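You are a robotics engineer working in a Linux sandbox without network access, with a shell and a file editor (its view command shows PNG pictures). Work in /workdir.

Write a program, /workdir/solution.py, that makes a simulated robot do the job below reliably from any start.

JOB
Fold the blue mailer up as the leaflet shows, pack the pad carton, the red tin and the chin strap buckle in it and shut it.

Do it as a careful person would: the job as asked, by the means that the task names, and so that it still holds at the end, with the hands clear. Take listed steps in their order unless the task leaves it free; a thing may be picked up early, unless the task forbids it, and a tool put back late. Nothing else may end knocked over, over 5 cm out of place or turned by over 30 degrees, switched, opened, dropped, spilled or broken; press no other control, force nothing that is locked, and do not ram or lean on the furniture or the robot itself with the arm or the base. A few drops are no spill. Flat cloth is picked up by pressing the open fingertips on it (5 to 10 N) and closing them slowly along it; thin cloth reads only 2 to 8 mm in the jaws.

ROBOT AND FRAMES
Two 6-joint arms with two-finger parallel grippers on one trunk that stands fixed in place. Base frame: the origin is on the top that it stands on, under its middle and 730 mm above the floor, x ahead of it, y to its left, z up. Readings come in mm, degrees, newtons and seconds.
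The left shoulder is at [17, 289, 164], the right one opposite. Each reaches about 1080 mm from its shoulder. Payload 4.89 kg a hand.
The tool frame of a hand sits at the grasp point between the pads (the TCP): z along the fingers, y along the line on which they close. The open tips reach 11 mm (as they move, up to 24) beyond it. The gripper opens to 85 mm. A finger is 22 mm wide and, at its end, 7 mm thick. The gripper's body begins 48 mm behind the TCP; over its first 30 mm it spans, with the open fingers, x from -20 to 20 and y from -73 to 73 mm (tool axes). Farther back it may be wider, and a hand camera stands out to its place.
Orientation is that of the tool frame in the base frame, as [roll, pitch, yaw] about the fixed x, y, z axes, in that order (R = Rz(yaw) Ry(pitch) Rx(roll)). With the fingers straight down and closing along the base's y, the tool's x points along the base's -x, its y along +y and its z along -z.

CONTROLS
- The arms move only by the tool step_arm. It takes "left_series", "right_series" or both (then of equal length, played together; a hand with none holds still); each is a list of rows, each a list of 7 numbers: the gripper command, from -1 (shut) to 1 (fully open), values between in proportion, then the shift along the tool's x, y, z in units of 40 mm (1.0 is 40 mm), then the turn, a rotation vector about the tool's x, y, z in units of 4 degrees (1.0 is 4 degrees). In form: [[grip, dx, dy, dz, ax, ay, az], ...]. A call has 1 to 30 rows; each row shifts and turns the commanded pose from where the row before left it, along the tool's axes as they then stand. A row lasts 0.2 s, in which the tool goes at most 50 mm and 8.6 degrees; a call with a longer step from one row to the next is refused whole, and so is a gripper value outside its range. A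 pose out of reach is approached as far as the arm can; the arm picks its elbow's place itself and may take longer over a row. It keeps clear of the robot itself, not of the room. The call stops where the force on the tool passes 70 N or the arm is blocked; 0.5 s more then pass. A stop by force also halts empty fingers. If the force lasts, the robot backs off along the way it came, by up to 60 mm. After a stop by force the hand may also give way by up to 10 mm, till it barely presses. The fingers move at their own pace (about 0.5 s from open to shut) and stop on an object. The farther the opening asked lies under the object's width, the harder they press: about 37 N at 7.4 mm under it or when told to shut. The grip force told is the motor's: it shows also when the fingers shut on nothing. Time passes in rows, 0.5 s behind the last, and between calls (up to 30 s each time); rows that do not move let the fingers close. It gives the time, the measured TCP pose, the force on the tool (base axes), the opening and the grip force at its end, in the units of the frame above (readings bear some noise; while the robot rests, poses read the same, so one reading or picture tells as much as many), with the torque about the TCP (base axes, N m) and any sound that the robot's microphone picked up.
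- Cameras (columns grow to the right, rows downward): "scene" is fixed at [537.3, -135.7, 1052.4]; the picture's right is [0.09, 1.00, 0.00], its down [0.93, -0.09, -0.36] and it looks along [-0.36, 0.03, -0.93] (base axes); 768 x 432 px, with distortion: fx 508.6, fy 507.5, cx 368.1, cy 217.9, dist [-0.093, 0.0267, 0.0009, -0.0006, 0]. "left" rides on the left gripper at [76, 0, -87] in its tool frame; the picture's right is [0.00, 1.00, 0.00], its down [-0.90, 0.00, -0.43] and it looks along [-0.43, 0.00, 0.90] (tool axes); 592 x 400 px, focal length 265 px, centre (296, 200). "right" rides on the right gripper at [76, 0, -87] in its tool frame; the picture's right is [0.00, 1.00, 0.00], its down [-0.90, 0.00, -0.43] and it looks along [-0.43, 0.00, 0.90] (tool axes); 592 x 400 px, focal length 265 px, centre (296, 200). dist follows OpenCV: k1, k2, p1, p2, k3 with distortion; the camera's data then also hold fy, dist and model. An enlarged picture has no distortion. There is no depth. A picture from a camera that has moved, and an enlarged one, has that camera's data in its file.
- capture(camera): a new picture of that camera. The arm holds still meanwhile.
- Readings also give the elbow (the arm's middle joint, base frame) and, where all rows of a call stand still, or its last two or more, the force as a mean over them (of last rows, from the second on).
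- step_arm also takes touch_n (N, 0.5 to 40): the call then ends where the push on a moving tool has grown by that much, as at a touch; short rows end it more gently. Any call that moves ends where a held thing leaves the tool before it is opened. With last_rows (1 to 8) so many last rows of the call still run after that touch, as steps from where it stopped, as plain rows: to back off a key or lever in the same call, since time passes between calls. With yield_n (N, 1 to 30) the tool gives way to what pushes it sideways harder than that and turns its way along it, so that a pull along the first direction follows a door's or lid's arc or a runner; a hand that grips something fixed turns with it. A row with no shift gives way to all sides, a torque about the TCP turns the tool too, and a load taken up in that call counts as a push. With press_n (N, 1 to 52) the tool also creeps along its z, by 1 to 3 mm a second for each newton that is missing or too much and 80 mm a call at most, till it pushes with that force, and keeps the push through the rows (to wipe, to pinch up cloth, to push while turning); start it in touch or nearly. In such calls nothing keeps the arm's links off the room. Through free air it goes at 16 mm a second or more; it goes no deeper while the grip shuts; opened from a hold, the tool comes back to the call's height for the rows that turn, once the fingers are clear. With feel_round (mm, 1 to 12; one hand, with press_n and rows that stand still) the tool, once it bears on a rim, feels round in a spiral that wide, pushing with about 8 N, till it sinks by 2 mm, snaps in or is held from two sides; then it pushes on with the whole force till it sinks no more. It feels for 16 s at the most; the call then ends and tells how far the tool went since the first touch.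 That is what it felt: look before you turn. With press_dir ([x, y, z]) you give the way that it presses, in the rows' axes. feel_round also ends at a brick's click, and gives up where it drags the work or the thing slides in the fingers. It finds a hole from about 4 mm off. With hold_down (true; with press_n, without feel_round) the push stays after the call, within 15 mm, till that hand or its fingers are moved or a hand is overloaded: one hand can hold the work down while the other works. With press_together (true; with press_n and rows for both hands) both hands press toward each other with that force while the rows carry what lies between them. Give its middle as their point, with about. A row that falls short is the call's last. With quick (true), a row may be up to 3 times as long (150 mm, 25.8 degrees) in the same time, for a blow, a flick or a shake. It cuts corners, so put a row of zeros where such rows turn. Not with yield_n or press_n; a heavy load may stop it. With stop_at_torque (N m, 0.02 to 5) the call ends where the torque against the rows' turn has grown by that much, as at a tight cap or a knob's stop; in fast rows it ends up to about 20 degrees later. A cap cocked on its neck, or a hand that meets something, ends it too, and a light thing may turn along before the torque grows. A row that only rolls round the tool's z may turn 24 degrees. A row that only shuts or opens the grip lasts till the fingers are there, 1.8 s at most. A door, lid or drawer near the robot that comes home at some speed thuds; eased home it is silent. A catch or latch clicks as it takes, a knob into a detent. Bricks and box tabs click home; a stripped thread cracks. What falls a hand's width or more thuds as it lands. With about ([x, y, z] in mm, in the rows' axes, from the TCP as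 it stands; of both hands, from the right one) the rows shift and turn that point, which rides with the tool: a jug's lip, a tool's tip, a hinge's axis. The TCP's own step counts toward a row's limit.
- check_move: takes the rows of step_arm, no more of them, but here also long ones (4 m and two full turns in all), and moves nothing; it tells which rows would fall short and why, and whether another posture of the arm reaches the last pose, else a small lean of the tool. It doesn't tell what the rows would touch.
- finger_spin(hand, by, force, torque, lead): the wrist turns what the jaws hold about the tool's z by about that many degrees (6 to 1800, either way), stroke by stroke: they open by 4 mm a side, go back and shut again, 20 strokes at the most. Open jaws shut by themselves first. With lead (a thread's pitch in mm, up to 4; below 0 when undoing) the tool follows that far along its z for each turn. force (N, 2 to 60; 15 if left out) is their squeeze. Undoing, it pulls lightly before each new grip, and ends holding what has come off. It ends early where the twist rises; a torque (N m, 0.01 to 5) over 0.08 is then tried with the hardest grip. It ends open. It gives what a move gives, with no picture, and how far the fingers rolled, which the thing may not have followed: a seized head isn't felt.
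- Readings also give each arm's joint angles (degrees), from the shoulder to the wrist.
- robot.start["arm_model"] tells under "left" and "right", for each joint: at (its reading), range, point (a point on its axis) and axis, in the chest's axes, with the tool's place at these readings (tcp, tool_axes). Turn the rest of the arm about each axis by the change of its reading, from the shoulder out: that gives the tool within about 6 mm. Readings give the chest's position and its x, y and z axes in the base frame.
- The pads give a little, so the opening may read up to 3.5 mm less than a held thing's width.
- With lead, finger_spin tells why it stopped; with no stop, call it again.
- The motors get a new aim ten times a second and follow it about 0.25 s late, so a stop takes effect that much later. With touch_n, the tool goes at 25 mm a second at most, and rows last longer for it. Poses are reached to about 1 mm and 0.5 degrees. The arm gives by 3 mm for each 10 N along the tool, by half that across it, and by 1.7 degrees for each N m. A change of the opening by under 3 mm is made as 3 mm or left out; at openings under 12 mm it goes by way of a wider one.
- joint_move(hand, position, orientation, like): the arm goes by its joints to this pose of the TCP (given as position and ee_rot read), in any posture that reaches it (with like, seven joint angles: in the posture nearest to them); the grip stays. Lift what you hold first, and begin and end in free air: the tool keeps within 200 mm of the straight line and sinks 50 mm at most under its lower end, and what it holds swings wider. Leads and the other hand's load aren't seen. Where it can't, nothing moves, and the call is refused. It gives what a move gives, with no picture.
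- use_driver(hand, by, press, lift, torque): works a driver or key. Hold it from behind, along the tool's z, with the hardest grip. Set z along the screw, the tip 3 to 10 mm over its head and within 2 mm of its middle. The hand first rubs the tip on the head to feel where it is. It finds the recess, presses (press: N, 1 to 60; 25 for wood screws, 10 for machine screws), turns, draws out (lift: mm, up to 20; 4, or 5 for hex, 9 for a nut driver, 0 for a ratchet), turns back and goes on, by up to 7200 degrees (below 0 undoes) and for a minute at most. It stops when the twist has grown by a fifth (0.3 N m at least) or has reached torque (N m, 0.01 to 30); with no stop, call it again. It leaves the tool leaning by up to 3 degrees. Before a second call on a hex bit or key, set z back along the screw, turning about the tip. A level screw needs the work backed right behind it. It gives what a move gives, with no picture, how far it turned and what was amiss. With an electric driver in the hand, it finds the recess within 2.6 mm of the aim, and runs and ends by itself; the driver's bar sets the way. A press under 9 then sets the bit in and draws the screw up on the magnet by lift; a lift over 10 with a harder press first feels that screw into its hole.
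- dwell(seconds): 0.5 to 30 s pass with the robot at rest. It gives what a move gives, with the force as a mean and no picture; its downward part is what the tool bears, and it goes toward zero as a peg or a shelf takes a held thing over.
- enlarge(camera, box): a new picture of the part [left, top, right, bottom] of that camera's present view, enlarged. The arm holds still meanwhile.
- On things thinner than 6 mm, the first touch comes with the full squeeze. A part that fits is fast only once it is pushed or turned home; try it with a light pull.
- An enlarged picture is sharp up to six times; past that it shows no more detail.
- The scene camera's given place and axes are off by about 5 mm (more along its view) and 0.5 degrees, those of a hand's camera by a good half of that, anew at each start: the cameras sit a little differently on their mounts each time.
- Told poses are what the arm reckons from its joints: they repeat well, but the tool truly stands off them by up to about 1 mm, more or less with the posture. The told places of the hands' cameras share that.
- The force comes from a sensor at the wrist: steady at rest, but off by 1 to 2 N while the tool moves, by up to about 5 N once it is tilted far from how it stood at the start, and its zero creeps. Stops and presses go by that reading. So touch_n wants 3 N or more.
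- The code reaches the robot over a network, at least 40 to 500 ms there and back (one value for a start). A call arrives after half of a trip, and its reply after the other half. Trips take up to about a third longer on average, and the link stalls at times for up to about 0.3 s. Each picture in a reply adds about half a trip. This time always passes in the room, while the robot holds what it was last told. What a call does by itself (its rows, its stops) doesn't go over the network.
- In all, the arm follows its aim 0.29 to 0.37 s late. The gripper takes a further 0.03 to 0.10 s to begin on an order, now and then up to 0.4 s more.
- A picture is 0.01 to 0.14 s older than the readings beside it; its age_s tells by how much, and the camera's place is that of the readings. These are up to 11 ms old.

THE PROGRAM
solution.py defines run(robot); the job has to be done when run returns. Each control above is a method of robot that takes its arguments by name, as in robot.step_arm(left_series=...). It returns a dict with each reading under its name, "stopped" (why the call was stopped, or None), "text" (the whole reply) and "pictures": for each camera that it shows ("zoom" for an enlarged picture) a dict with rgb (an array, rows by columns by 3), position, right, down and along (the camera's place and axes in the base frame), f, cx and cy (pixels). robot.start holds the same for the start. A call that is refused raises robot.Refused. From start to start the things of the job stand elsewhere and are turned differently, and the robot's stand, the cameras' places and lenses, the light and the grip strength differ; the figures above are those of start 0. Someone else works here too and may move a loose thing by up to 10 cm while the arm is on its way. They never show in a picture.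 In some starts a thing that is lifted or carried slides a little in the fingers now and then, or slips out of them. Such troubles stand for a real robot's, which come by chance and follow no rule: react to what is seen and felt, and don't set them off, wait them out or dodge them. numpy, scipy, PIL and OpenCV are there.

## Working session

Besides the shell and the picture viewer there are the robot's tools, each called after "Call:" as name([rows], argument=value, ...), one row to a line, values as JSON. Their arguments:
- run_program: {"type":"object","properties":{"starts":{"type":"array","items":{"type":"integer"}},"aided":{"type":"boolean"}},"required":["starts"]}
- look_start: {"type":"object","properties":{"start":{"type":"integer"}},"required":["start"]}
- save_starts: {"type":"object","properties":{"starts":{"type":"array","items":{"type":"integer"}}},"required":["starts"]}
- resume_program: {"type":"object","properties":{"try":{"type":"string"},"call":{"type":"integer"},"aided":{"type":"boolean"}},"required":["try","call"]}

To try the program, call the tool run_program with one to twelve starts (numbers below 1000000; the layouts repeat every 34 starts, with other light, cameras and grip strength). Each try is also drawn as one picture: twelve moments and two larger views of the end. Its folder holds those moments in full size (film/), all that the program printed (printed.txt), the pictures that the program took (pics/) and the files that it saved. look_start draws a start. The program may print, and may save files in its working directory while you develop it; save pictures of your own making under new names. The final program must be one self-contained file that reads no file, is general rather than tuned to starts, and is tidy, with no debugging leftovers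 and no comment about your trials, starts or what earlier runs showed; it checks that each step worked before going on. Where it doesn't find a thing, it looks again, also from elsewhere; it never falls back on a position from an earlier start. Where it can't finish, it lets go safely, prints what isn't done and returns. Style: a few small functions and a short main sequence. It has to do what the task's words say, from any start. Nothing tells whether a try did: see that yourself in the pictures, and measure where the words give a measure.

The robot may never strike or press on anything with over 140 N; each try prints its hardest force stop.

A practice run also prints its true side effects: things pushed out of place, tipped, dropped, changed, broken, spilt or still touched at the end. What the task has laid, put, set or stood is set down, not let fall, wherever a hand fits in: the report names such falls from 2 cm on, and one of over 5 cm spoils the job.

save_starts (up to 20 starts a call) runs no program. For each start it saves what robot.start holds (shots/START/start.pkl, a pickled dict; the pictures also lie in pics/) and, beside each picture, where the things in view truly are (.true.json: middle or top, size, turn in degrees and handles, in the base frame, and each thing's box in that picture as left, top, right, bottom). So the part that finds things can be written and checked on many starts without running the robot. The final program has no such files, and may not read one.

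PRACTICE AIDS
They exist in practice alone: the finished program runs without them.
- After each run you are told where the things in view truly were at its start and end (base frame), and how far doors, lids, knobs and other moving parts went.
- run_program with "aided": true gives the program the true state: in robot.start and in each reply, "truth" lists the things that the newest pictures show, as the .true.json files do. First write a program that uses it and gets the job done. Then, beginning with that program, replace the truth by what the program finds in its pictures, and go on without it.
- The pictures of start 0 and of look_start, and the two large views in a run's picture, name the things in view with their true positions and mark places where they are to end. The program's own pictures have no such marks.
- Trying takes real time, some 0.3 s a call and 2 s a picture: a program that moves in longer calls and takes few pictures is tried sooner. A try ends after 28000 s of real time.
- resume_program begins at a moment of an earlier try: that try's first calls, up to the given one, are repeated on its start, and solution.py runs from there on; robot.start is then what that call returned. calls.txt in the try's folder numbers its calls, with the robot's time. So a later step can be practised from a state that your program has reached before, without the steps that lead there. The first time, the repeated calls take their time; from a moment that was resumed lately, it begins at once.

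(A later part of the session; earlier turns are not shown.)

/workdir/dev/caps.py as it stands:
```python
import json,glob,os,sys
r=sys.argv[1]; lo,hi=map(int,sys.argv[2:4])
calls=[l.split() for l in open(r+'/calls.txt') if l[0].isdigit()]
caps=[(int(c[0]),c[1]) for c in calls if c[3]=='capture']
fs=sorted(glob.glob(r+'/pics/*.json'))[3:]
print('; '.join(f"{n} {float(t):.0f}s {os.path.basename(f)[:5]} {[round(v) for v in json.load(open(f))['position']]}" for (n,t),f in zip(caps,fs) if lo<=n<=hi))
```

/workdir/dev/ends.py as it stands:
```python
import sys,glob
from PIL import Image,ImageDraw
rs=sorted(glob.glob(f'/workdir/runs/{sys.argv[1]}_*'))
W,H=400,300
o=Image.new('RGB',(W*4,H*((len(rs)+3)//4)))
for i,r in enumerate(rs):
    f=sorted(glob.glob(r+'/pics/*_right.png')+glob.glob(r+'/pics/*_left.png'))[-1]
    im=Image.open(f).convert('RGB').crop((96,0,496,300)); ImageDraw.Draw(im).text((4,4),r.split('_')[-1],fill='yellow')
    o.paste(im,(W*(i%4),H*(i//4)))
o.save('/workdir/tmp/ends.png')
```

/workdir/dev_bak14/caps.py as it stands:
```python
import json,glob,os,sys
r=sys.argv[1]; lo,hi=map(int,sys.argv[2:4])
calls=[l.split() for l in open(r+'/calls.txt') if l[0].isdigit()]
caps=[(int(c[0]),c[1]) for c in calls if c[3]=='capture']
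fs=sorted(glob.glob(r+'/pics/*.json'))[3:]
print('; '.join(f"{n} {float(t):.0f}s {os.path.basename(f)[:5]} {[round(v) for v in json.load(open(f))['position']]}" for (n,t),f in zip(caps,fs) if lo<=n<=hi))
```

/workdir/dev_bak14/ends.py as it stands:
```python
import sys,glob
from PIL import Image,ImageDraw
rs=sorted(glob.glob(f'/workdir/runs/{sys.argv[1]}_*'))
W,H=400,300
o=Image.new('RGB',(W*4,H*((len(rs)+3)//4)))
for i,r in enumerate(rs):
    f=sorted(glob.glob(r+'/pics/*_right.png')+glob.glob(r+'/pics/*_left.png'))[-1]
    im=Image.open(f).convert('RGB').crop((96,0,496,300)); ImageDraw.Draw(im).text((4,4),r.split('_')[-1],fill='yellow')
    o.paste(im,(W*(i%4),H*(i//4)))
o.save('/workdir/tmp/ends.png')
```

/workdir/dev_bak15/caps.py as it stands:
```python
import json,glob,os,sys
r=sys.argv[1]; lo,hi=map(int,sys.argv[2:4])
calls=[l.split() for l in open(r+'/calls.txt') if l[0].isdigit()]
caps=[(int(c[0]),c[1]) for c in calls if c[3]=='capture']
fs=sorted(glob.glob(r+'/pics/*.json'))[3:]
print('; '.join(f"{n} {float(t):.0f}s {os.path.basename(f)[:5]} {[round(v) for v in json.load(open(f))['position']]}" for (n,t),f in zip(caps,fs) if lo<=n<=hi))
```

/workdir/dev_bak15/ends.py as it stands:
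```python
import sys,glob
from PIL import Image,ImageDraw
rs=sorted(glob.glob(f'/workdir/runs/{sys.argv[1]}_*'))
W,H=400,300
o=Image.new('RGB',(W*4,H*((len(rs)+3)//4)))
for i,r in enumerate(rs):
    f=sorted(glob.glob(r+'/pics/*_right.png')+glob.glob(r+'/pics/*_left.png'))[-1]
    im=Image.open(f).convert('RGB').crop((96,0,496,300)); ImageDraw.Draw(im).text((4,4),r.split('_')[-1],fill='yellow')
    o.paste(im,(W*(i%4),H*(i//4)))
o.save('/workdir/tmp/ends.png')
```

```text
truly, at the end (base frame, mm): blue mailer middle [308.0, -50.0, 2.0], turned -76.0 degrees; pad carton middle [321.0, -100.0, 12.0], turned 19.0 degrees; blue mailer inside top [312.0, -50.0, 3.0], turned -76.0 degrees; red tin middle [314.0, 7.0, 12.0], turned -92.0 degrees; chin strap buckle middle [298.0, -43.0, 11.0], turned -165.0 degrees; blue mailer right wall top middle [330.0, -138.0, 65.0], turned to 84.6 degrees (shut 90.0, open 0.0); blue mailer right outer wall middle [331.0, -141.0, 33.0], turned to 89.6 degrees (shut 90.0, open 0.0); blue mailer right lid wing middle [329.0, -129.0, 39.0], turned to 90.8 degrees (shut 90.0, open 0.0); blue mailer right inner wall middle [329.0, -134.0, 34.0], turned to 94.7 degrees (shut 90.0, open 0.0); blue mailer right front ear middle [299.0, -146.0, 32.0], turned to 89.5 degrees (shut 90.0, open 0.0); blue mailer lid middle [309.0, -50.0, 62.0], turned to 91.5 degrees (shut 90.0, open 0.0); blue mailer left wall top middle [286.0, 37.0, 65.0], turned to 87.9 degrees (shut 90.0, open 0.0); blue mailer back wall middle [362.0, -37.0, 33.0], turned to 90.9 degrees (shut 90.0, open 0.0); blue mailer tuck flap middle [256.0, -64.0, 32.0], turned to 88.1 degrees (shut 90.0, open 0.0); blue mailer front wall middle [253.0, -64.0, 33.0], turned to 89.4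 degrees (shut 90.0, open 0.0); blue mailer left outer wall middle [285.0, 40.0, 33.0], turned to 89.6 degrees (shut 90.0, open 0.0)
truly, parts that move: blue mailer left inner wall turns from 90 (shut) to 0 (open) degrees: 0 at the start, 0 to 106.9 on the way, 91.4 at the end; blue mailer left wall top turns from 90 (shut) to 0 (open) degrees: 0 at the start, -0.8 to 99.5 on the way, 87.9 at the end; blue mailer front wall turns from 90 (shut) to 0 (open) degrees: 0 at the start, 0 to 145 on the way, 89.4 at the end; blue mailer left front ear turns from 90 (shut) to 0 (open) degrees: -0 at the start, -23.6 to 144 on the way, 89.5 at the end; blue mailer right front ear turns from 90 (shut) to 0 (open) degrees: -0 at the start, -23.6 to 144.2 on the way, 89.5 at the end; blue mailer left outer wall turns from 90 (shut) to 0 (open) degrees: -0 at the start, -0 to 90.4 on the way, 89.6 at the end; blue mailer left back ear turns from 90 (shut) to 0 (open) degrees: 0 at the start, -29.5 to 144.3 on the way, 89.5 at the end; blue mailer right inner wall turns from 90 (shut) to 0 (open) degrees: 0 at the start, 0 to 109.5 on the way, 94.7 at the end
The mailer is folded, packed and shut.

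start 520: the program ran to its end; ended at 1029 s after 396 calls; force stops 0; side effects: none; picture: runs/102_start520/film.png
truly, at the start (base frame, mm): blue mailer middle [255.0, -20.0, 2.0], turned 103.0 degrees; pad carton middle [239.0, -368.0, 9.0], turned 171.0 degrees; blue mailer inside top [251.0, -21.0, 3.0], turned 103.0 degrees; red tin middle [-3.0, 134.0, 9.0], turned 167.0 degrees; chin strap buckle middle [186.0, 249.0, 8.0], turned -175.0 degrees; blue mailer left front ear middle [366.0, -113.0, 2.0], turned to -0.0 degrees (shut 90.0, open 0.0); blue mailer front wall middle [341.0, 0.0, 2.0], turned to 0.0 degrees (shut 90.0, open 0.0); blue mailer left inner wall middle [299.0, -209.0, 2.0], turned to 0.0 degrees (shut 90.0, open 0.0); blue mailer left wall top middle [291.0, -176.0, 2.0], turned to 0.0 degrees (shut 90.0, open 0.0)
truly, at the end (base frame, mm): blue mailer middle [308.0, -49.0, 2.0], turned -76.0 degrees; pad carton middle [326.0, -95.0, 12.0], turned 23.0 degrees; blue mailer inside top [312.0, -48.0, 3.0], turned -76.0 degrees; red tin middle [314.0, 12.0, 12.0], turned -13.0 degrees; chin strap buckle middle [296.0, -39.0, 11.0], turned 17.0 degrees; blue mailer right wall top middle [330.0, -137.0, 65.0], turned to 87.3 degrees (shut 90.0, open 0.0); blue mailer right outer wall middle [331.0, -140.0, 33.0], turned to 89.6 degrees (shut 90.0, open 0.0); blue mailer right lid wing middle [329.0, -128.0, 39.0], turned to 90.9 degrees (shut 90.0, open 0.0); blue mailer right inner wall middle [329.0, -133.0, 34.0], turned to 92.0 degrees (shut 90.0, open 0.0); blue mailer right front ear middle [299.0, -144.0, 32.0], turned to 89.5 degrees (shut 90.0, open 0.0); blue mailer lid middle [309.0, -49.0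, 62.0], turned to 91.5 degrees (shut 90.0, open 0.0); blue mailer left wall top middle [287.0, 38.0, 65.0], turned to 86.1 degrees (shut 90.0, open 0.0); blue mailer back wall middle [363.0, -36.0, 33.0], turned to 90.9 degrees (shut 90.0, open 0.0); blue mailer tuck flap middle [256.0, -62.0, 32.0], turned to 88.1 degrees (shut 90.0, open 0.0); blue mailer left outer wall middle [286.0, 41.0, 33.0], turned to 89.6 degrees (shut 90.0, open 0.0); blue mailer front wall middle [253.0, -63.0, 33.0], turned to 89.3 degrees (shut 90.0, open 0.0)
truly, parts that move: blue mailer left front ear turns from 90 (shut) to 0 (open) degrees: -0 at the start, -22.8 to 144.7 on the way, 89.5 at the end; blue mailer front wall turns from 90 (shut) to 0 (open) degrees: 0 at the start, 0 to 144.7 on the way, 89.3 at the end; blue mailer left inner wall turns from 90 (shut) to 0 (open) degrees: 0 at the start, 0 to 109.8 on the way, 93.2 at the end; blue mailer left wall top turns from 90 (shut) to 0 (open) degrees: 0 at the start, -0.7 to 99.5 on the way, 86.1 at the end; blue mailer left outer wall turns from 90 (shut) to 0 (open) degrees: -0 at the start, -0.1 to 90.4 on the way, 89.6 at the end; blue mailer right inner wall turns from 90 (shut) to 0 (open) degrees: 0 at the start, 0 to 109.4 on the way, 92 at the end; blue mailer right wall top turns from 90 (shut) to 0 (open) degrees: 0 at the start, 0 to 98.9 on the way, 87.3 at the end; blue mailer right outer wall turns from 90 (shut) to 0 (open) degrees: -0 at the start, -0 to 90.4 on the way, 89.6 at the end
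The mailer is folded, packed and shut.

start 589: the program ran to its end; ended at 1263 s after 488 calls; force stops 0; side effects: none; picture: runs/102_start589/film.png
truly, at the start (base frame, mm): blue mailer middle [223.0, -59.0, 2.0], turned 55.0 degrees; pad carton middle [171.0, -344.0, 9.0], turned 164.0 degrees; blue mailer inside top [220.0, -57.0, 3.0], turned 55.0 degrees; red tin middle [260.0, 231.0, 9.0], turned 159.0 degrees; blue mailer right front ear middle [360.0, -14.0, 2.0], turned to -0.0 degrees (shut 90.0, open 0.0)
truly, at the end (base frame, mm): blue mailer middle [261.0, -51.0, 2.0], turned -76.0 degrees; pad carton middle [276.0, -99.0, 12.0], turned -162.0 degrees; blue mailer inside top [265.0, -50.0, 3.0], turned -76.0 degrees; red tin middle [271.0, 9.0, 12.0], turned 40.0 degrees; chin strap buckle middle [252.0, -42.0, 11.0], turned -165.0 degrees; blue mailer right wall top middle [283.0, -139.0, 65.0], turned to 87.7 degrees (shut 90.0, open 0.0); blue mailer right outer wall middle [283.0, -142.0, 33.0], turned to 89.6 degrees (shut 90.0, open 0.0); blue mailer right lid wing middle [282.0, -130.0, 39.0], turned to 91.2 degrees (shut 90.0, open 0.0); blue mailer right inner wall middle [282.0, -135.0, 34.0], turned to 91.6 degrees (shut 90.0, open 0.0); blue mailer right front ear middle [252.0, -146.0, 32.0], turned to 89.5 degrees (shut 90.0, open 0.0); blue mailer lid middle [261.0, -51.0, 62.0], turned to 91.5 degrees (shut 90.0, open 0.0); blue mailer back wall middle [315.0, -38.0, 33.0], turned to 90.9 degrees (shut 90.0, open 0.0); blue mailer left wall top middle [239.0, 36.0, 65.0], turned to 87.4 degrees (shut 90.0, open 0.0); blue mailer tuck flap middle [209.0, -64.0, 32.0], turned to 88.1 degrees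 (shut 90.0, open 0.0); blue mailer front wall middle [206.0, -65.0, 33.0], turned to 89.4 degrees (shut 90.0, open 0.0); blue mailer left outer wall middle [238.0, 39.0, 33.0], turned to 89.6 degrees (shut 90.0, open 0.0)
truly, parts that move: blue mailer right front ear turns from 90 (shut) to 0 (open) degrees: -0 at the start, -27.9 to 145.4 on the way, 89.5 at the end; blue mailer left front ear turns from 90 (shut) to 0 (open) degrees: -0 at the start, -27.9 to 146 on the way, 89.5 at the end; blue mailer back wall turns from 90 (shut) to 0 (open) degrees: -0 at the start, -0 to 150 on the way, 90.9 at the end; blue mailer lid turns from 90 (shut) to 0 (open) degrees: -0 at the start, -2.6 to 91.5 on the way, 91.5 at the end; blue mailer front wall turns from 90 (shut) to 0 (open) degrees: 0 at the start, 0 to 146.9 on the way, 89.4 at the end; vice screw bar turns from 0 (shut) to 200 (open) degrees: -0 at the start, -0 to -0 on the way, -0 at the end; blue mailer right inner wall turns from 90 (shut) to 0 (open) degrees: 0 at the start, 0 to 110.5 on the way, 91.6 at the end; blue mailer right wall top turns from 90 (shut) to 0 (open) degrees: 0 at the start, 0 to 98.4 on the way, 87.7 at the end
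Interrupted: right hand out of reach, approached as far as the arm can: row 2 (row 2: the arm would meet the robot's body; short by 15.0 mm and 0.0 degrees)
Interrupted: right hand out of reach, approached as far as the arm can: row 2 (row 2: the arm would meet the robot's body; short by 15.0 mm and 0.0 degrees)
The mailer is folded, packed and shut.

start 522: the program ran to its end; ended at 1078 s after 434 calls; force stops 0; side effects: none; picture: runs/102_start522/film.png
truly, at the start (base frame, mm): blue mailer middle [210.0, 54.0, 2.0], turned 118.0 degrees; pad carton middle [127.0, -238.0, 9.0], turned -128.0 degrees; blue mailer inside top [207.0, 52.0, 3.0], turned 118.0 degrees; red tin middle [213.0, 283.0, 9.0], turned 141.0 degrees; vice jaw middle [380.0, 552.0, 240.0], slid to -0.0 (shut 0.0, open 80.0); vice screw bar middle [380.0, 478.0, 216.0], turned to -0.0 degrees (shut 0.0, open 200.0); sanding block middle [710.0, 678.0, 185.0], turned -6.0 degrees; blue mailer left front ear middle [340.0, -8.0, 2.0], turned to -0.0 degrees (shut 90.0, open 0.0); blue mailer front wall middle [288.0, 95.0, 2.0], turned to 0.0 degrees (shut 90.0, open 0.0); blue mailer left outer wall middle [268.0, -57.0, 2.0], turned to -0.0 degrees (shut 90.0, open 0.0); blue mailer left wall top middle [284.0, -88.0, 2.0], turned to 0.0 degrees (shut 90.0, open 0.0); blue mailer left inner wall middle [300.0, -118.0, 2.0], turned to 0.0 degrees (shut 90.0, open 0.0); masking tape middle [615.0, 838.0, 183.0], turned -90.0 degrees; left finishing bench drawer middle [671.0, 746.0, 48.0], slid to 0.0 (shut 0.0, open 415.0); blue mailer right front ear middle [234.0, 196.0, 2.0], turned to -0.0 degrees (shut 90.0, open 0.0); blue mailer left back ear middle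 [187.0, -88.0, 2.0], turned to 0.0 degrees (shut 90.0, open 0.0)
truly, at the end (base frame, mm): blue mailer middle [261.0, -51.0, 2.0], turned -76.0 degrees; pad carton middle [276.0, -101.0, 12.0], turned 18.0 degrees; blue mailer inside top [265.0, -50.0, 3.0], turned -76.0 degrees; red tin middle [268.0, 9.0, 12.0], turned -46.0 degrees; chin strap buckle middle [252.0, -43.0, 11.0], turned -165.0 degrees; vice screw bar middle [380.0, 478.0, 216.0], turned to -0.0 degrees (shut 0.0, open 200.0); blue mailer right wall top middle [283.0, -139.0, 65.0], turned to 88.0 degrees (shut 90.0, open 0.0); blue mailer right outer wall middle [284.0, -142.0, 33.0], turned to 89.6 degrees (shut 90.0, open 0.0); blue mailer right lid wing middle [282.0, -130.0, 39.0], turned to 91.7 degrees (shut 90.0, open 0.0); blue mailer right inner wall middle [282.0, -135.0, 34.0], turned to 91.3 degrees (shut 90.0, open 0.0); blue mailer right front ear middle [252.0, -146.0, 32.0], turned to 89.5 degrees (shut 90.0, open 0.0); blue mailer lid middle [262.0, -51.0, 62.0], turned to 91.5 degrees (shut 90.0, open 0.0); blue mailer back wall middle [316.0, -38.0, 33.0], turned to 90.9 degrees (shut 90.0, open 0.0); blue mailer left wall top middle [240.0, 36.0, 65.0], turned to 87.8 degrees (shut 90.0, open 0.0); blue mailer tuck flap middle [209.0, -64.0, 32.0], turned to 88.1 degrees (shut 90.0, open 0.0); blue mailer front wall middle [206.0, -65.0, 33.0], turned to 89.4 degrees (shut 90.0, open 0.0)
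truly, parts that move: vice jaw slides from 0 (shut) to 80 (open) mm: -0 at the start, -0 to -0 on the way, -0 at the end; vice screw bar turns from 0 (shut) to 200 (open) degrees: -0 at the start, -0 to -0 on the way, -0 at the end; blue mailer left front ear turns from 90 (shut) to 0 (open) degrees: -0 at the start, -22 to 143.9 on the way, 89.5 at the end; blue mailer front wall turns from 90 (shut) to 0 (open) degrees: 0 at the start, 0 to 144.4 on the way, 89.4 at the end; blue mailer left outer wall turns from 90 (shut) to 0 (open) degrees: -0 at the start, -0 to 90.4 on the way, 89.6 at the end; blue mailer left wall top turns from 90 (shut) to 0 (open) degrees: 0 at the start, -0.7 to 99.6 on the way, 87.8 at the end; blue mailer left inner wall turns from 90 (shut) to 0 (open) degrees: 0 at the start, 0 to 109 on the way, 91.6 at the end; left finishing bench drawer slides from 0 (shut) to 415 (open) mm: 0 at the start, 0 to 0 on the way, 0 at the end
Interrupted: the side wall has not creased
The mailer is folded, packed and shut.

start 523: the program ran to its end; ended at 1028 s after 420 calls; force stops 0; side effects: none; picture: runs/102_start523/film.png
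truly, at the start (base frame, mm): blue mailer middle [255.0, -90.0, 2.0], turned 97.0 degrees; pad carton middle [214.0, -405.0, 9.0], turned 38.0 degrees; red tin middle [219.0, 290.0, 9.0], turned 147.0 degrees; vice screw bar middle [430.0, 478.0, 216.0], turned to -0.0 degrees (shut 0.0, open 200.0); blue mailer left front ear middle [355.0, -193.0, 2.0], turned to -0.0 degrees (shut 90.0, open 0.0); blue mailer left inner wall middle [280.0, -283.0, 2.0], turned to 0.0 degrees (shut 90.0, open 0.0); blue mailer left wall top middle [275.0, -249.0, 2.0], turned to 0.0 degrees (shut 90.0, open 0.0); blue mailer front wall middle [342.0, -79.0, 2.0], turned to 0.0 degrees (shut 90.0, open 0.0); blue mailer left outer wall middle [271.0, -214.0, 2.0], turned to -0.0 degrees (shut 90.0, open 0.0); vice jaw middle [430.0, 552.0, 240.0], slid to -0.0 (shut 0.0, open 80.0); blue mailer right inner wall middle [230.0, 102.0, 2.0], turned to 0.0 degrees (shut 90.0, open 0.0); blue mailer right wall top middle [234.0, 68.0, 2.0], turned to 0.0 degrees (shut 90.0, open 0.0); blue mailer right outer wall middle [239.0, 34.0, 2.0], turned to -0.0 degrees (shut 90.0, open 0.0); blue mailer left back ear middle [183.0, -215.0, 2.0], turned to 0.0 degrees (shut 90.0, open 0.0)
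truly, at the end (base frame, mm): blue mailer middle [309.0, -51.0, 2.0], turned -76.0 degrees; pad carton middle [319.0, -103.0, 12.0], turned -164.0 degrees; blue mailer inside top [313.0, -51.0, 3.0], turned -76.0 degrees; red tin middle [319.0, 9.0, 12.0], turned 56.0 degrees; chin strap buckle middle [301.0, -42.0, 11.0], turned -167.0 degrees; vice screw bar middle [430.0, 478.0, 216.0], turned to -0.0 degrees (shut 0.0, open 200.0); vice jaw middle [430.0, 552.0, 240.0], slid to -0.0 (shut 0.0, open 80.0); blue mailer right wall top middle [330.0, -139.0, 65.0], turned to 86.5 degrees (shut 90.0, open 0.0); blue mailer right outer wall middle [331.0, -142.0, 33.0], turned to 89.6 degrees (shut 90.0, open 0.0); blue mailer right lid wing middle [329.0, -130.0, 39.0], turned to 91.8 degrees (shut 90.0, open 0.0); blue mailer right inner wall middle [329.0, -135.0, 34.0], turned to 92.8 degrees (shut 90.0, open 0.0); blue mailer right front ear middle [299.0, -147.0, 32.0], turned to 89.5 degrees (shut 90.0, open 0.0); blue mailer lid middle [309.0, -51.0, 62.0], turned to 91.5 degrees (shut 90.0, open 0.0); blue mailer back wall middle [363.0, -38.0, 33.0], turned to 90.9 degrees (shut 90.0, open 0.0); blue mailer left wall top middle [287.0, 36.0, 65.0], turned to 87.9 degrees (shut 90.0, open 0.0); blue mailer tuck flap middle [256.0, -64.0, 32.0], turned to 88.1 degrees (shut 90.0, open 0.0)
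truly, parts that move: vice screw bar turns from 0 (shut) to 200 (open) degrees: -0 at the start, -0 to -0 on the way, -0 at the end; blue mailer left front ear turns from 90 (shut) to 0 (open) degrees: -0 at the start, -25.8 to 145.3 on the way, 89.5 at the end; blue mailer left inner wall turns from 90 (shut) to 0 (open) degrees: 0 at the start, 0 to 110.7 on the way, 91.4 at the end; blue mailer left wall top turns from 90 (shut) to 0 (open) degrees: 0 at the start, -0.7 to 99.5 on the way, 87.9 at the end; blue mailer front wall turns from 90 (shut) to 0 (open) degrees: 0 at the start, 0 to 145.8 on the way, 89.4 at the end; blue mailer left outer wall turns from 90 (shut) to 0 (open) degrees: -0 at the start, -0 to 90.4 on the way, 89.6 at the end; vice jaw slides from 0 (shut) to 80 (open) mm: -0 at the start, -0 to -0 on the way, -0 at the end; blue mailer right inner wall turns from 90 (shut) to 0 (open) degrees: 0 at the start, 0 to 110 on the way, 92.8 at the end
The mailer is folded, packed and shut.

start 524: the program ran to its end; ended at 927 s after 394 calls; force stops 0; side effects: none; picture: runs/102_start524/film.png
truly, at the start (base frame, mm): blue mailer middle [246.0, 5.0, 2.0], turned 107.0 degrees; pad carton middle [108.0, -284.0, 9.0], turned 113.0 degrees; blue mailer inside top [242.0, 4.0, 3.0], turned 107.0 degrees; red tin middle [41.0, 171.0, 9.0], turned -130.0 degrees; vice screw bar middle [430.0, 478.0, 216.0], turned to -0.0 degrees (shut 0.0, open 200.0); sanding block middle [760.0, 678.0, 185.0], turned -6.0 degrees; blue mailer left front ear middle [363.0, -79.0, 2.0], turned to -0.0 degrees (shut 90.0, open 0.0); blue mailer left inner wall middle [304.0, -180.0, 2.0], turned to 0.0 degrees (shut 90.0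, open 0.0); blue mailer left wall top middle [294.0, -147.0, 2.0], turned to 0.0 degrees (shut 90.0, open 0.0); blue mailer left outer wall middle [283.0, -114.0, 2.0], turned to -0.0 degrees (shut 90.0, open 0.0); blue mailer front wall middle [330.0, 31.0, 2.0], turned to 0.0 degrees (shut 90.0, open 0.0); left finishing bench drawer middle [721.0, 746.0, 48.0], slid to 0.0 (shut 0.0, open 415.0); blue mailer left back ear middle [198.0, -130.0, 2.0], turned to 0.0 degrees (shut 90.0, open 0.0)
truly, at the end (base frame, mm): blue mailer middle [309.0, -51.0, 2.0], turned -76.0 degrees; pad carton middle [325.0, -99.0, 12.0], turned -158.0 degrees; blue mailer inside top [313.0, -50.0, 3.0], turned -76.0 degrees; red tin middle [316.0, 10.0, 12.0], turned 107.0 degrees; chin strap buckle middle [298.0, -41.0, 11.0], turned 14.0 degrees; blue mailer right wall top middle [330.0, -138.0, 65.0], turned to 89.8 degrees (shut 90.0, open 0.0); blue mailer right outer wall middle [331.0, -142.0, 33.0], turned to 89.6 degrees (shut 90.0, open 0.0); blue mailer right lid wing middle [329.0, -130.0, 39.0], turned to 90.8 degrees (shut 90.0, open 0.0); blue mailer right inner wall middle [329.0, -135.0, 34.0], turned to 89.6 degrees (shut 90.0, open 0.0); blue mailer right front ear middle [299.0, -146.0, 32.0], turned to 89.5 degrees (shut 90.0, open 0.0); blue mailer lid middle [309.0, -51.0, 62.0], turned to 91.5 degrees (shut 90.0, open 0.0); blue mailer back wall middle [363.0, -37.0, 33.0], turned to 90.9 degrees (shut 90.0, open 0.0); blue mailer left wall top middle [287.0, 37.0, 65.0], turned to 87.5 degrees (shut 90.0, open 0.0); blue mailer tuck flap middle [257.0, -63.0, 32.0], turned to 88.1 degrees (shut 90.0, open 0.0); blue mailer front wall middle [254.0, -64.0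, 33.0], turned to 89.4 degrees (shut 90.0, open 0.0); blue mailer left outer wall middle [287.0, 40.0, 33.0], turned to 89.6 degrees (shut 90.0, open 0.0)
truly, parts that move: vice screw bar turns from 0 (shut) to 200 (open) degrees: -0 at the start, -0 to -0 on the way, -0 at the end; blue mailer left front ear turns from 90 (shut) to 0 (open) degrees: -0 at the start, -21.9 to 143 on the way, 89.5 at the end; blue mailer left inner wall turns from 90 (shut) to 0 (open) degrees: 0 at the start, 0 to 110 on the way, 91.8 at the end; blue mailer left wall top turns from 90 (shut) to 0 (open) degrees: 0 at the start, -0.6 to 99.5 on the way, 87.5 at the end; blue mailer left outer wall turns from 90 (shut) to 0 (open) degrees: -0 at the start, -0 to 90.4 on the way, 89.6 at the end; blue mailer front wall turns from 90 (shut) to 0 (open) degrees: 0 at the start, 0 to 144.4 on the way, 89.4 at the end; left finishing bench drawer slides from 0 (shut) to 415 (open) mm: 0 at the start, 0 to 0 on the way, 0 at the end; blue mailer left back ear turns from 90 (shut) to 0 (open) degrees: 0 at the start, -33.6 to 144.6 on the way, 89.5 at the end
The mailer is folded, packed and shut.
```

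```bash
cd /workdir && python3 dev/ends.py 102; python3 dev/caps.py runs/102_start589 0 500
```

```text
3 7s 004_l [291, 49, 380]; 5 11s 006_l [231, 20, 281]; 7 15s 009_l [261, 99, 350]; 9 18s 011_l [504, 208, 401]; 11 23s 014_r [290, -130, 382]; 13 27s 016_r [233, -99, 282]; 15 31s 019_r [260, -175, 352]; 17 34s 021_r [502, -286, 404]; 23 66s 030_l [355, 311, 171]; 31 82s 040_l [320, 281, 173]; 38 105s 050_r [231, -137, 347]; 66 173s 086_r [231, -136, 347]; 75 197s 097_r [243, -132, 348]; 99 278s 126_r [244, -129, 347]; 105 291s 133_r [243, -130, 348]; 127 349s 158_r [242, -131, 347]; 132 361s 163_l [206, -20, 347]; 154 421s 188_l [204, -21, 346]; 165 450s 200_r [245, -134, 348]; 172 466s 208_r [245, -132, 347]; 195 522s 233_r [246, -131, 348]; 206 552s 245_l [206, -23, 340]; 229 610s 270_l [206, -22, 346]; 234 626s 275_r [216, -180, 120]; 245 650s 287_l [207, -23, 345]; 248 656s 290_r [246, -134, 348]; 251 664s 293_l [302, 33, 379]; 253 669s 296_l [243, 4, 380]; 255 672s 298_l [272, 84, 380]; 257 676s 300_l [516, 192, 401]; 259 680s 302_r [302, -114, 383]; 261 684s 304_r [246, -83, 382]; 263 688s 306_r [273, -160, 383]; 265 692s 308_r [514, -272, 405]; 270 716s 314_r [217, -178, 120]; 281 740s 325_l [206, -22, 346]; 284 746s 329_r [246, -133, 347]; 287 754s 332_l [302, 34, 379]; 289 758s 334_l [243, 4, 380]; 291 762s 336_l [272, 84, 380]; 293 766s 338_l [516, 191, 401]; 295 770s 340_r [302, -114, 381]; 297 774s 342_r [246, -83, 382]; 299 778s 344_r [272, -159, 382]; 301 782s 346_r [514, -270, 404]; 306 804s 352_r [184, -298, 208]; 314 822s 360_r [339, -287, 208]; 319 836s 366_r [266, -178, 174]; 334 871s 381_r [247, -134, 348]; 339 884s 387_l [220, 136, 171]; 354 919s 402_l [207, -22, 345]; 358 928s 407_l [59, 201, 215]; 366 946s 415_l [186, 94, 215]; 371 960s 420_l [200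, 13, 174]; 382 986s 432_l [207, -22, 346]; 391 1008s 441_l [254, 31, 346]; 404 1046s 455_l [255, 29, 346]; 412 1065s 463_r [250, -125, 346]; 427 1108s 479_r [246, -128, 346]; 436 1126s 488_r [247, -128, 347]; 449 1165s 502_r [246, -126, 347]; 459 1188s 512_l [193, -5, 346]; 464 1199s 517_r [224, -119, 347]; 481 1244s 535_r [376, -82, 323]
```

View /workdir/tmp/ends.png

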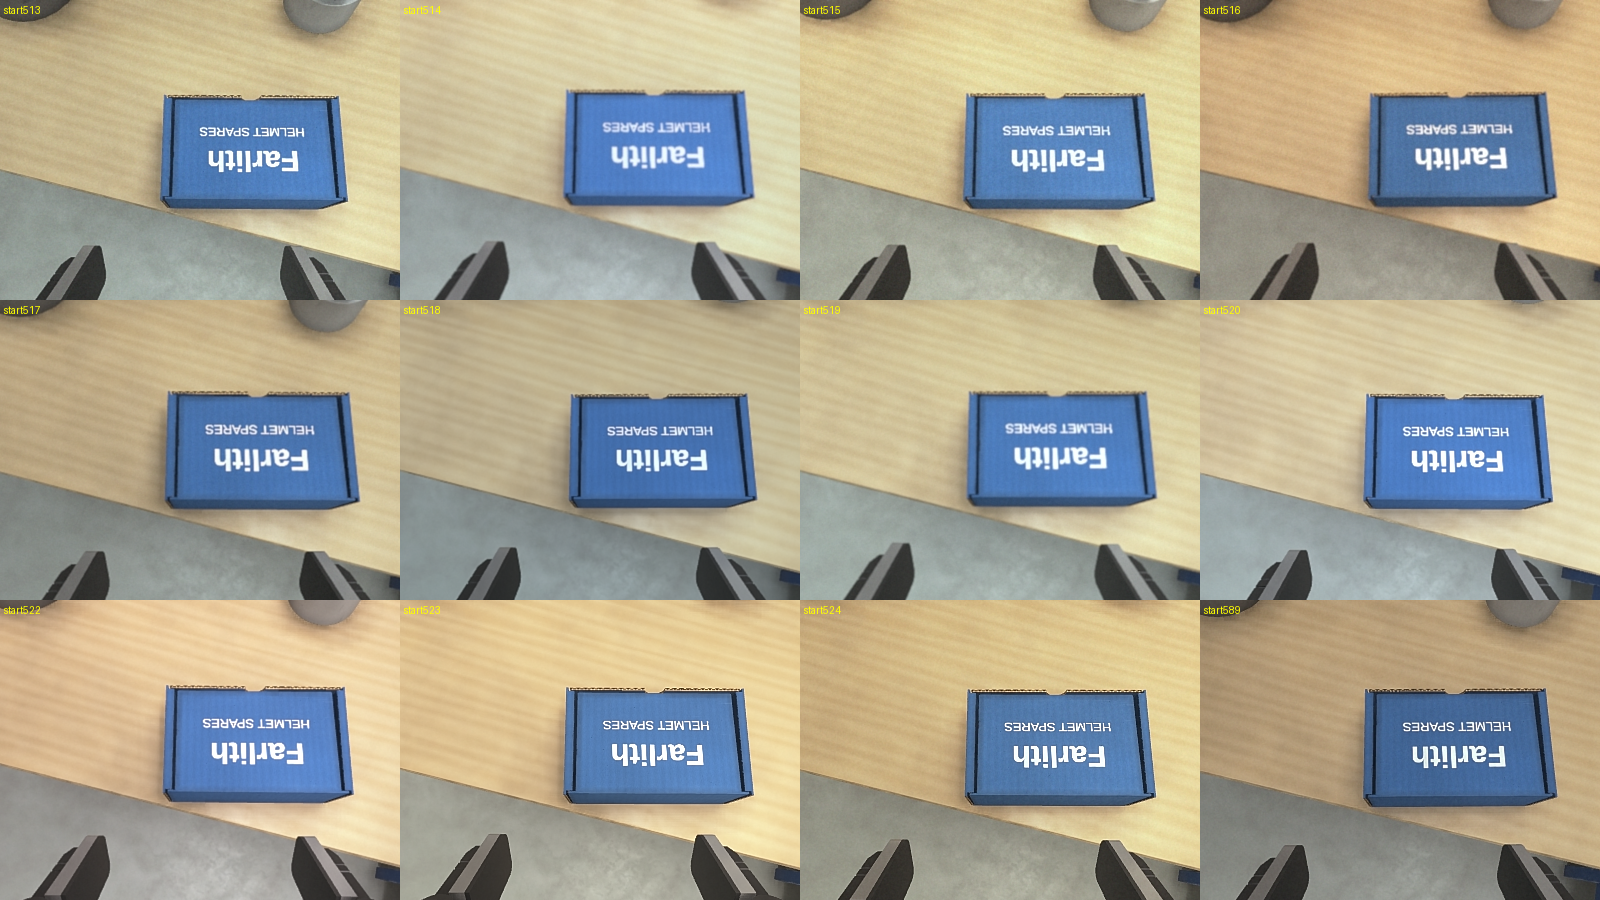

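Call:
run_program(starts=[525,526,527,528,529,530,531,532,533,534,535,536])

```text
start 525: the program ran to its end; ended at 990 s after 403 calls; force stops 0; side effects: none; picture: runs/103_start525/film.png
truly, at the start (base frame, mm): blue mailer middle [255.0, -113.0, 2.0], turned 84.0 degrees; pad carton middle [294.0, -417.0, 9.0], turned -48.0 degrees; blue mailer inside top [251.0, -112.0, 3.0], turned 84.0 degrees; red tin middle [178.0, 269.0, 9.0], turned -111.0 degrees; chin strap buckle middle [58.0, 200.0, 8.0], turned 155.0 degrees; blue mailer right front ear middle [354.0, -8.0, 2.0], turned to -0.0 degrees (shut 90.0, open 0.0); blue mailer right inner wall middle [277.0, 80.0, 2.0], turned to 0.0 degrees (shut 90.0, open 0.0); blue mailer right wall top middle [273.0, 46.0, 2.0], turned to 0.0 degrees (shut 90.0, open 0.0); blue mailer right outer wall middle [269.0, 11.0, 2.0], turned to -0.0 degrees (shut 90.0, open 0.0); blue mailer front wall middle [343.0, -123.0, 2.0], turned to 0.0 degrees (shut 90.0, open 0.0)
truly, at the end (base frame, mm): blue mailer middle [307.0, -50.0, 2.0], turned -76.0 degrees; pad carton middle [316.0, -102.0, 12.0], turned 15.0 degrees; blue mailer inside top [311.0, -49.0, 3.0], turned -76.0 degrees; red tin middle [313.0, 9.0, 12.0], turned 147.0 degrees; chin strap buckle middle [297.0, -41.0, 11.0], turned 14.0 degrees; blue mailer right wall top middle [330.0, -137.0, 65.0], turned to 84.7 degrees (shut 90.0, open 0.0); blue mailer right outer wall middle [330.0, -141.0, 33.0], turned to 89.6 degrees (shut 90.0, open 0.0); blue mailer right lid wing middle [329.0, -129.0, 39.0], turned to 90.5 degrees (shut 90.0, open 0.0); blue mailer right inner wall middle [329.0, -134.0, 34.0],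 turned to 94.6 degrees (shut 90.0, open 0.0); blue mailer right front ear middle [299.0, -145.0, 32.0], turned to 89.5 degrees (shut 90.0, open 0.0); blue mailer lid middle [308.0, -50.0, 62.0], turned to 91.5 degrees (shut 90.0, open 0.0); blue mailer left wall top middle [285.0, 38.0, 65.0], turned to 88.2 degrees (shut 90.0, open 0.0); blue mailer back wall middle [362.0, -36.0, 33.0], turned to 90.9 degrees (shut 90.0, open 0.0); blue mailer tuck flap middle [255.0, -63.0, 32.0], turned to 88.1 degrees (shut 90.0, open 0.0); blue mailer front wall middle [252.0, -64.0, 33.0], turned to 89.3 degrees (shut 90.0, open 0.0); blue mailer left outer wall middle [284.0, 41.0, 33.0], turned to 89.6 degrees (shut 90.0, open 0.0)
truly, parts that move: blue mailer right front ear turns from 90 (shut) to 0 (open) degrees: -0 at the start, -25.7 to 145.5 on the way, 89.5 at the end; blue mailer right inner wall turns from 90 (shut) to 0 (open) degrees: 0 at the start, 0 to 108.1 on the way, 94.6 at the end; blue mailer right wall top turns from 90 (shut) to 0 (open) degrees: 0 at the start, 0 to 98.2 on the way, 84.7 at the end; blue mailer right outer wall turns from 90 (shut) to 0 (open) degrees: -0 at the start, -0 to 90.5 on the way, 89.6 at the end; blue mailer front wall turns from 90 (shut) to 0 (open) degrees: 0 at the start, 0 to 145.7 on the way, 89.3 at the end; blue mailer left front ear turns from 90 (shut) to 0 (open) degrees: -0 at the start, -25.7 to 145.5 on the way, 89.5 at the end; blue mailer left wall top turns from 90 (shut) to 0 (open) degrees: 0 at the start, -0.7 to 99.2 on the way, 88.2 at the end; blue mailer left outer wall turns from 90 (shut) to 0 (open) degrees: -0 at the start, -0.1 to 90.4 on the way, 89.6 at the end
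The mailer is folded, packed and shut.

start 526: the program ran to its end; ended at 1138 s after 427 calls; force stops 0; side effects: none; picture: runs/103_start526/film.png
truly, at the start (base frame, mm): blue mailer middle [265.0, -80.0, 2.0], turned 99.0 degrees; pad carton middle [193.0, -385.0, 9.0], turned -26.0 degrees; blue mailer inside top [261.0, -81.0, 3.0], turned 99.0 degrees; red tin middle [280.0, 229.0, 9.0], turned -5.0 degrees; chin strap buckle middle [89.0, 91.0, 8.0], turned -135.0 degrees; vice screw bar middle [430.0, 378.0, 216.0], turned to -0.0 degrees (shut 0.0, open 200.0); blue mailer right front ear middle [332.0, 48.0, 2.0], turned to -0.0 degrees (shut 90.0, open 0.0); vice jaw middle [430.0, 452.0, 240.0], slid to -0.0 (shut 0.0, open 80.0); blue mailer front wall middle [352.0, -66.0, 2.0], turned to 0.0 degrees (shut 90.0, open 0.0)
truly, at the end (base frame, mm): blue mailer middle [310.0, -52.0, 2.0], turned -76.0 degrees; pad carton middle [323.0, -101.0, 12.0], turned 19.0 degrees; blue mailer inside top [314.0, -51.0, 3.0], turned -76.0 degrees; red tin middle [317.0, 10.0, 12.0], turned 167.0 degrees; chin strap buckle middle [299.0, -41.0, 11.0], turned 15.0 degrees; vice screw bar middle [430.0, 378.0, 216.0], turned to -0.0 degrees (shut 0.0, open 200.0); vice jaw middle [430.0, 452.0, 240.0], slid to -0.0 (shut 0.0, open 80.0); blue mailer right wall top middle [331.0, -140.0, 65.0], turned to 87.8 degrees (shut 90.0, open 0.0); blue mailer right outer wall middle [332.0, -143.0, 33.0], turned to 89.6 degrees (shut 90.0, open 0.0); blue mailer right lid wing middle [330.0, -132.0, 39.0], turned to 89.1 degrees (shut 90.0, open 0.0); blue mailer right inner wall middle [330.0, -136.0, 34.0], turned to 91.5 degrees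 (shut 90.0, open 0.0); blue mailer right front ear middle [300.0, -147.0, 32.0], turned to 89.5 degrees (shut 90.0, open 0.0); blue mailer lid middle [310.0, -52.0, 62.0], turned to 91.5 degrees (shut 90.0, open 0.0); blue mailer back wall middle [364.0, -39.0, 33.0], turned to 90.9 degrees (shut 90.0, open 0.0); blue mailer left wall top middle [289.0, 36.0, 65.0], turned to 89.0 degrees (shut 90.0, open 0.0); blue mailer tuck flap middle [257.0, -65.0, 32.0], turned to 88.1 degrees (shut 90.0, open 0.0)
truly, parts that move: vice screw bar turns from 0 (shut) to 200 (open) degrees: -0 at the start, -0 to -0 on the way, -0 at the end; blue mailer right front ear turns from 90 (shut) to 0 (open) degrees: -0 at the start, -25.3 to 148.6 on the way, 89.5 at the end; vice jaw slides from 0 (shut) to 80 (open) mm: -0 at the start, -0 to -0 on the way, -0 at the end; blue mailer front wall turns from 90 (shut) to 0 (open) degrees: 0 at the start, 0 to 145.6 on the way, 89.3 at the end; blue mailer left front ear turns from 90 (shut) to 0 (open) degrees: -0 at the start, -25.3 to 145.6 on the way, 89.5 at the end; blue mailer left inner wall turns from 90 (shut) to 0 (open) degrees: 0 at the start, 0 to 99.7 on the way, 90.4 at the end; blue mailer left wall top turns from 90 (shut) to 0 (open) degrees: 0 at the start, -0.6 to 99.4 on the way, 89 at the end; blue mailer left outer wall turns from 90 (shut) to 0 (open) degrees: -0 at the start, -0 to 90.4 on the way, 89.6 at the end
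The mailer is folded, packed and shut.

start 527: the program ran to its end; ended at 1099 s after 423 calls; force stops 0; side effects: none; picture: runs/103_start527/film.png
truly, at the start (base frame, mm): blue mailer middle [258.0, -18.0, 2.0], turned 94.0 degrees; pad carton middle [251.0, -311.0, 9.0], turned 13.0 degrees; blue mailer inside top [254.0, -19.0, 3.0], turned 94.0 degrees; red tin middle [336.0, 247.0, 9.0], turned 89.0 degrees; chin strap buckle middle [177.0, 287.0, 8.0], turned 32.0 degrees; blue mailer left front ear middle [353.0, -127.0, 2.0], turned to -0.0 degrees (shut 90.0, open 0.0); blue mailer front wall middle [346.0, -12.0, 2.0], turned to 0.0 degrees (shut 90.0, open 0.0); blue mailer left outer wall middle [267.0, -143.0, 2.0], turned to -0.0 degrees (shut 90.0, open 0.0); blue mailer left wall top middle [269.0, -178.0, 2.0], turned to 0.0 degrees (shut 90.0, open 0.0); blue mailer left inner wall middle [272.0, -212.0, 2.0], turned to 0.0 degrees (shut 90.0, open 0.0); left finishing bench drawer middle [721.0, 746.0, 48.0], slid to 0.0 (shut 0.0, open 415.0)
truly, at the end (base frame, mm): blue mailer middle [309.0, -51.0, 2.0], turned -76.0 degrees; pad carton middle [322.0, -101.0, 12.0], turned -162.0 degrees; blue mailer inside top [313.0, -50.0, 3.0], turned -76.0 degrees; red tin middle [316.0, 9.0, 12.0], turned 36.0 degrees; chin strap buckle middle [301.0, -41.0, 11.0], turned -164.0 degrees; vice screw bar middle [430.0, 478.0, 216.0], turned to -0.0 degrees (shut 0.0, open 200.0); blue mailer right wall top middle [331.0, -139.0, 65.0], turned to 87.4 degrees (shut 90.0, open 0.0); blue mailer right outer wall middle [332.0, -142.0, 33.0], turned to 89.6 degrees (shut 90.0, open 0.0); blue mailer right lid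 wing middle [330.0, -130.0, 39.0], turned to 92.1 degrees (shut 90.0, open 0.0); blue mailer right inner wall middle [330.0, -135.0, 34.0], turned to 91.9 degrees (shut 90.0, open 0.0); blue mailer right front ear middle [300.0, -146.0, 32.0], turned to 89.5 degrees (shut 90.0, open 0.0); blue mailer lid middle [310.0, -51.0, 62.0], turned to 91.5 degrees (shut 90.0, open 0.0); blue mailer back wall middle [364.0, -38.0, 33.0], turned to 90.9 degrees (shut 90.0, open 0.0); blue mailer left wall top middle [288.0, 36.0, 65.0], turned to 89.5 degrees (shut 90.0, open 0.0); blue mailer tuck flap middle [257.0, -64.0, 32.0], turned to 88.1 degrees (shut 90.0, open 0.0); blue mailer front wall middle [254.0, -65.0, 33.0], turned to 89.3 degrees (shut 90.0, open 0.0)
truly, parts that move: blue mailer left front ear turns from 90 (shut) to 0 (open) degrees: -0 at the start, -24.8 to 143.9 on the way, 89.5 at the end; blue mailer front wall turns from 90 (shut) to 0 (open) degrees: 0 at the start, 0 to 145.4 on the way, 89.3 at the end; blue mailer left outer wall turns from 90 (shut) to 0 (open) degrees: -0 at the start, -0 to 90.4 on the way, 89.6 at the end; blue mailer left wall top turns from 90 (shut) to 0 (open) degrees: 0 at the start, -0.7 to 99.5 on the way, 89.5 at the end; blue mailer left inner wall turns from 90 (shut) to 0 (open) degrees: 0 at the start, 0 to 99.2 on the way, 89.8 at the end; left finishing bench drawer slides from 0 (shut) to 415 (open) mm: 0 at the start, 0 to 0 on the way, 0 at the end; blue mailer right front ear turns from 90 (shut) to 0 (open) degrees: -0 at the start, -24.8 to 145.4 on the way, 89.5 at the end; blue mailer right inner wall turns from 90 (shut) to 0 (open) degrees: 0 at the start, 0 to 109.3 on the way, 91.9 at the end
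The mailer is folded, packed and shut.

start 528: the program ran to its end; ended at 1203 s after 425 calls; force stops 0; side effects: none; picture: runs/103_start528/film.png
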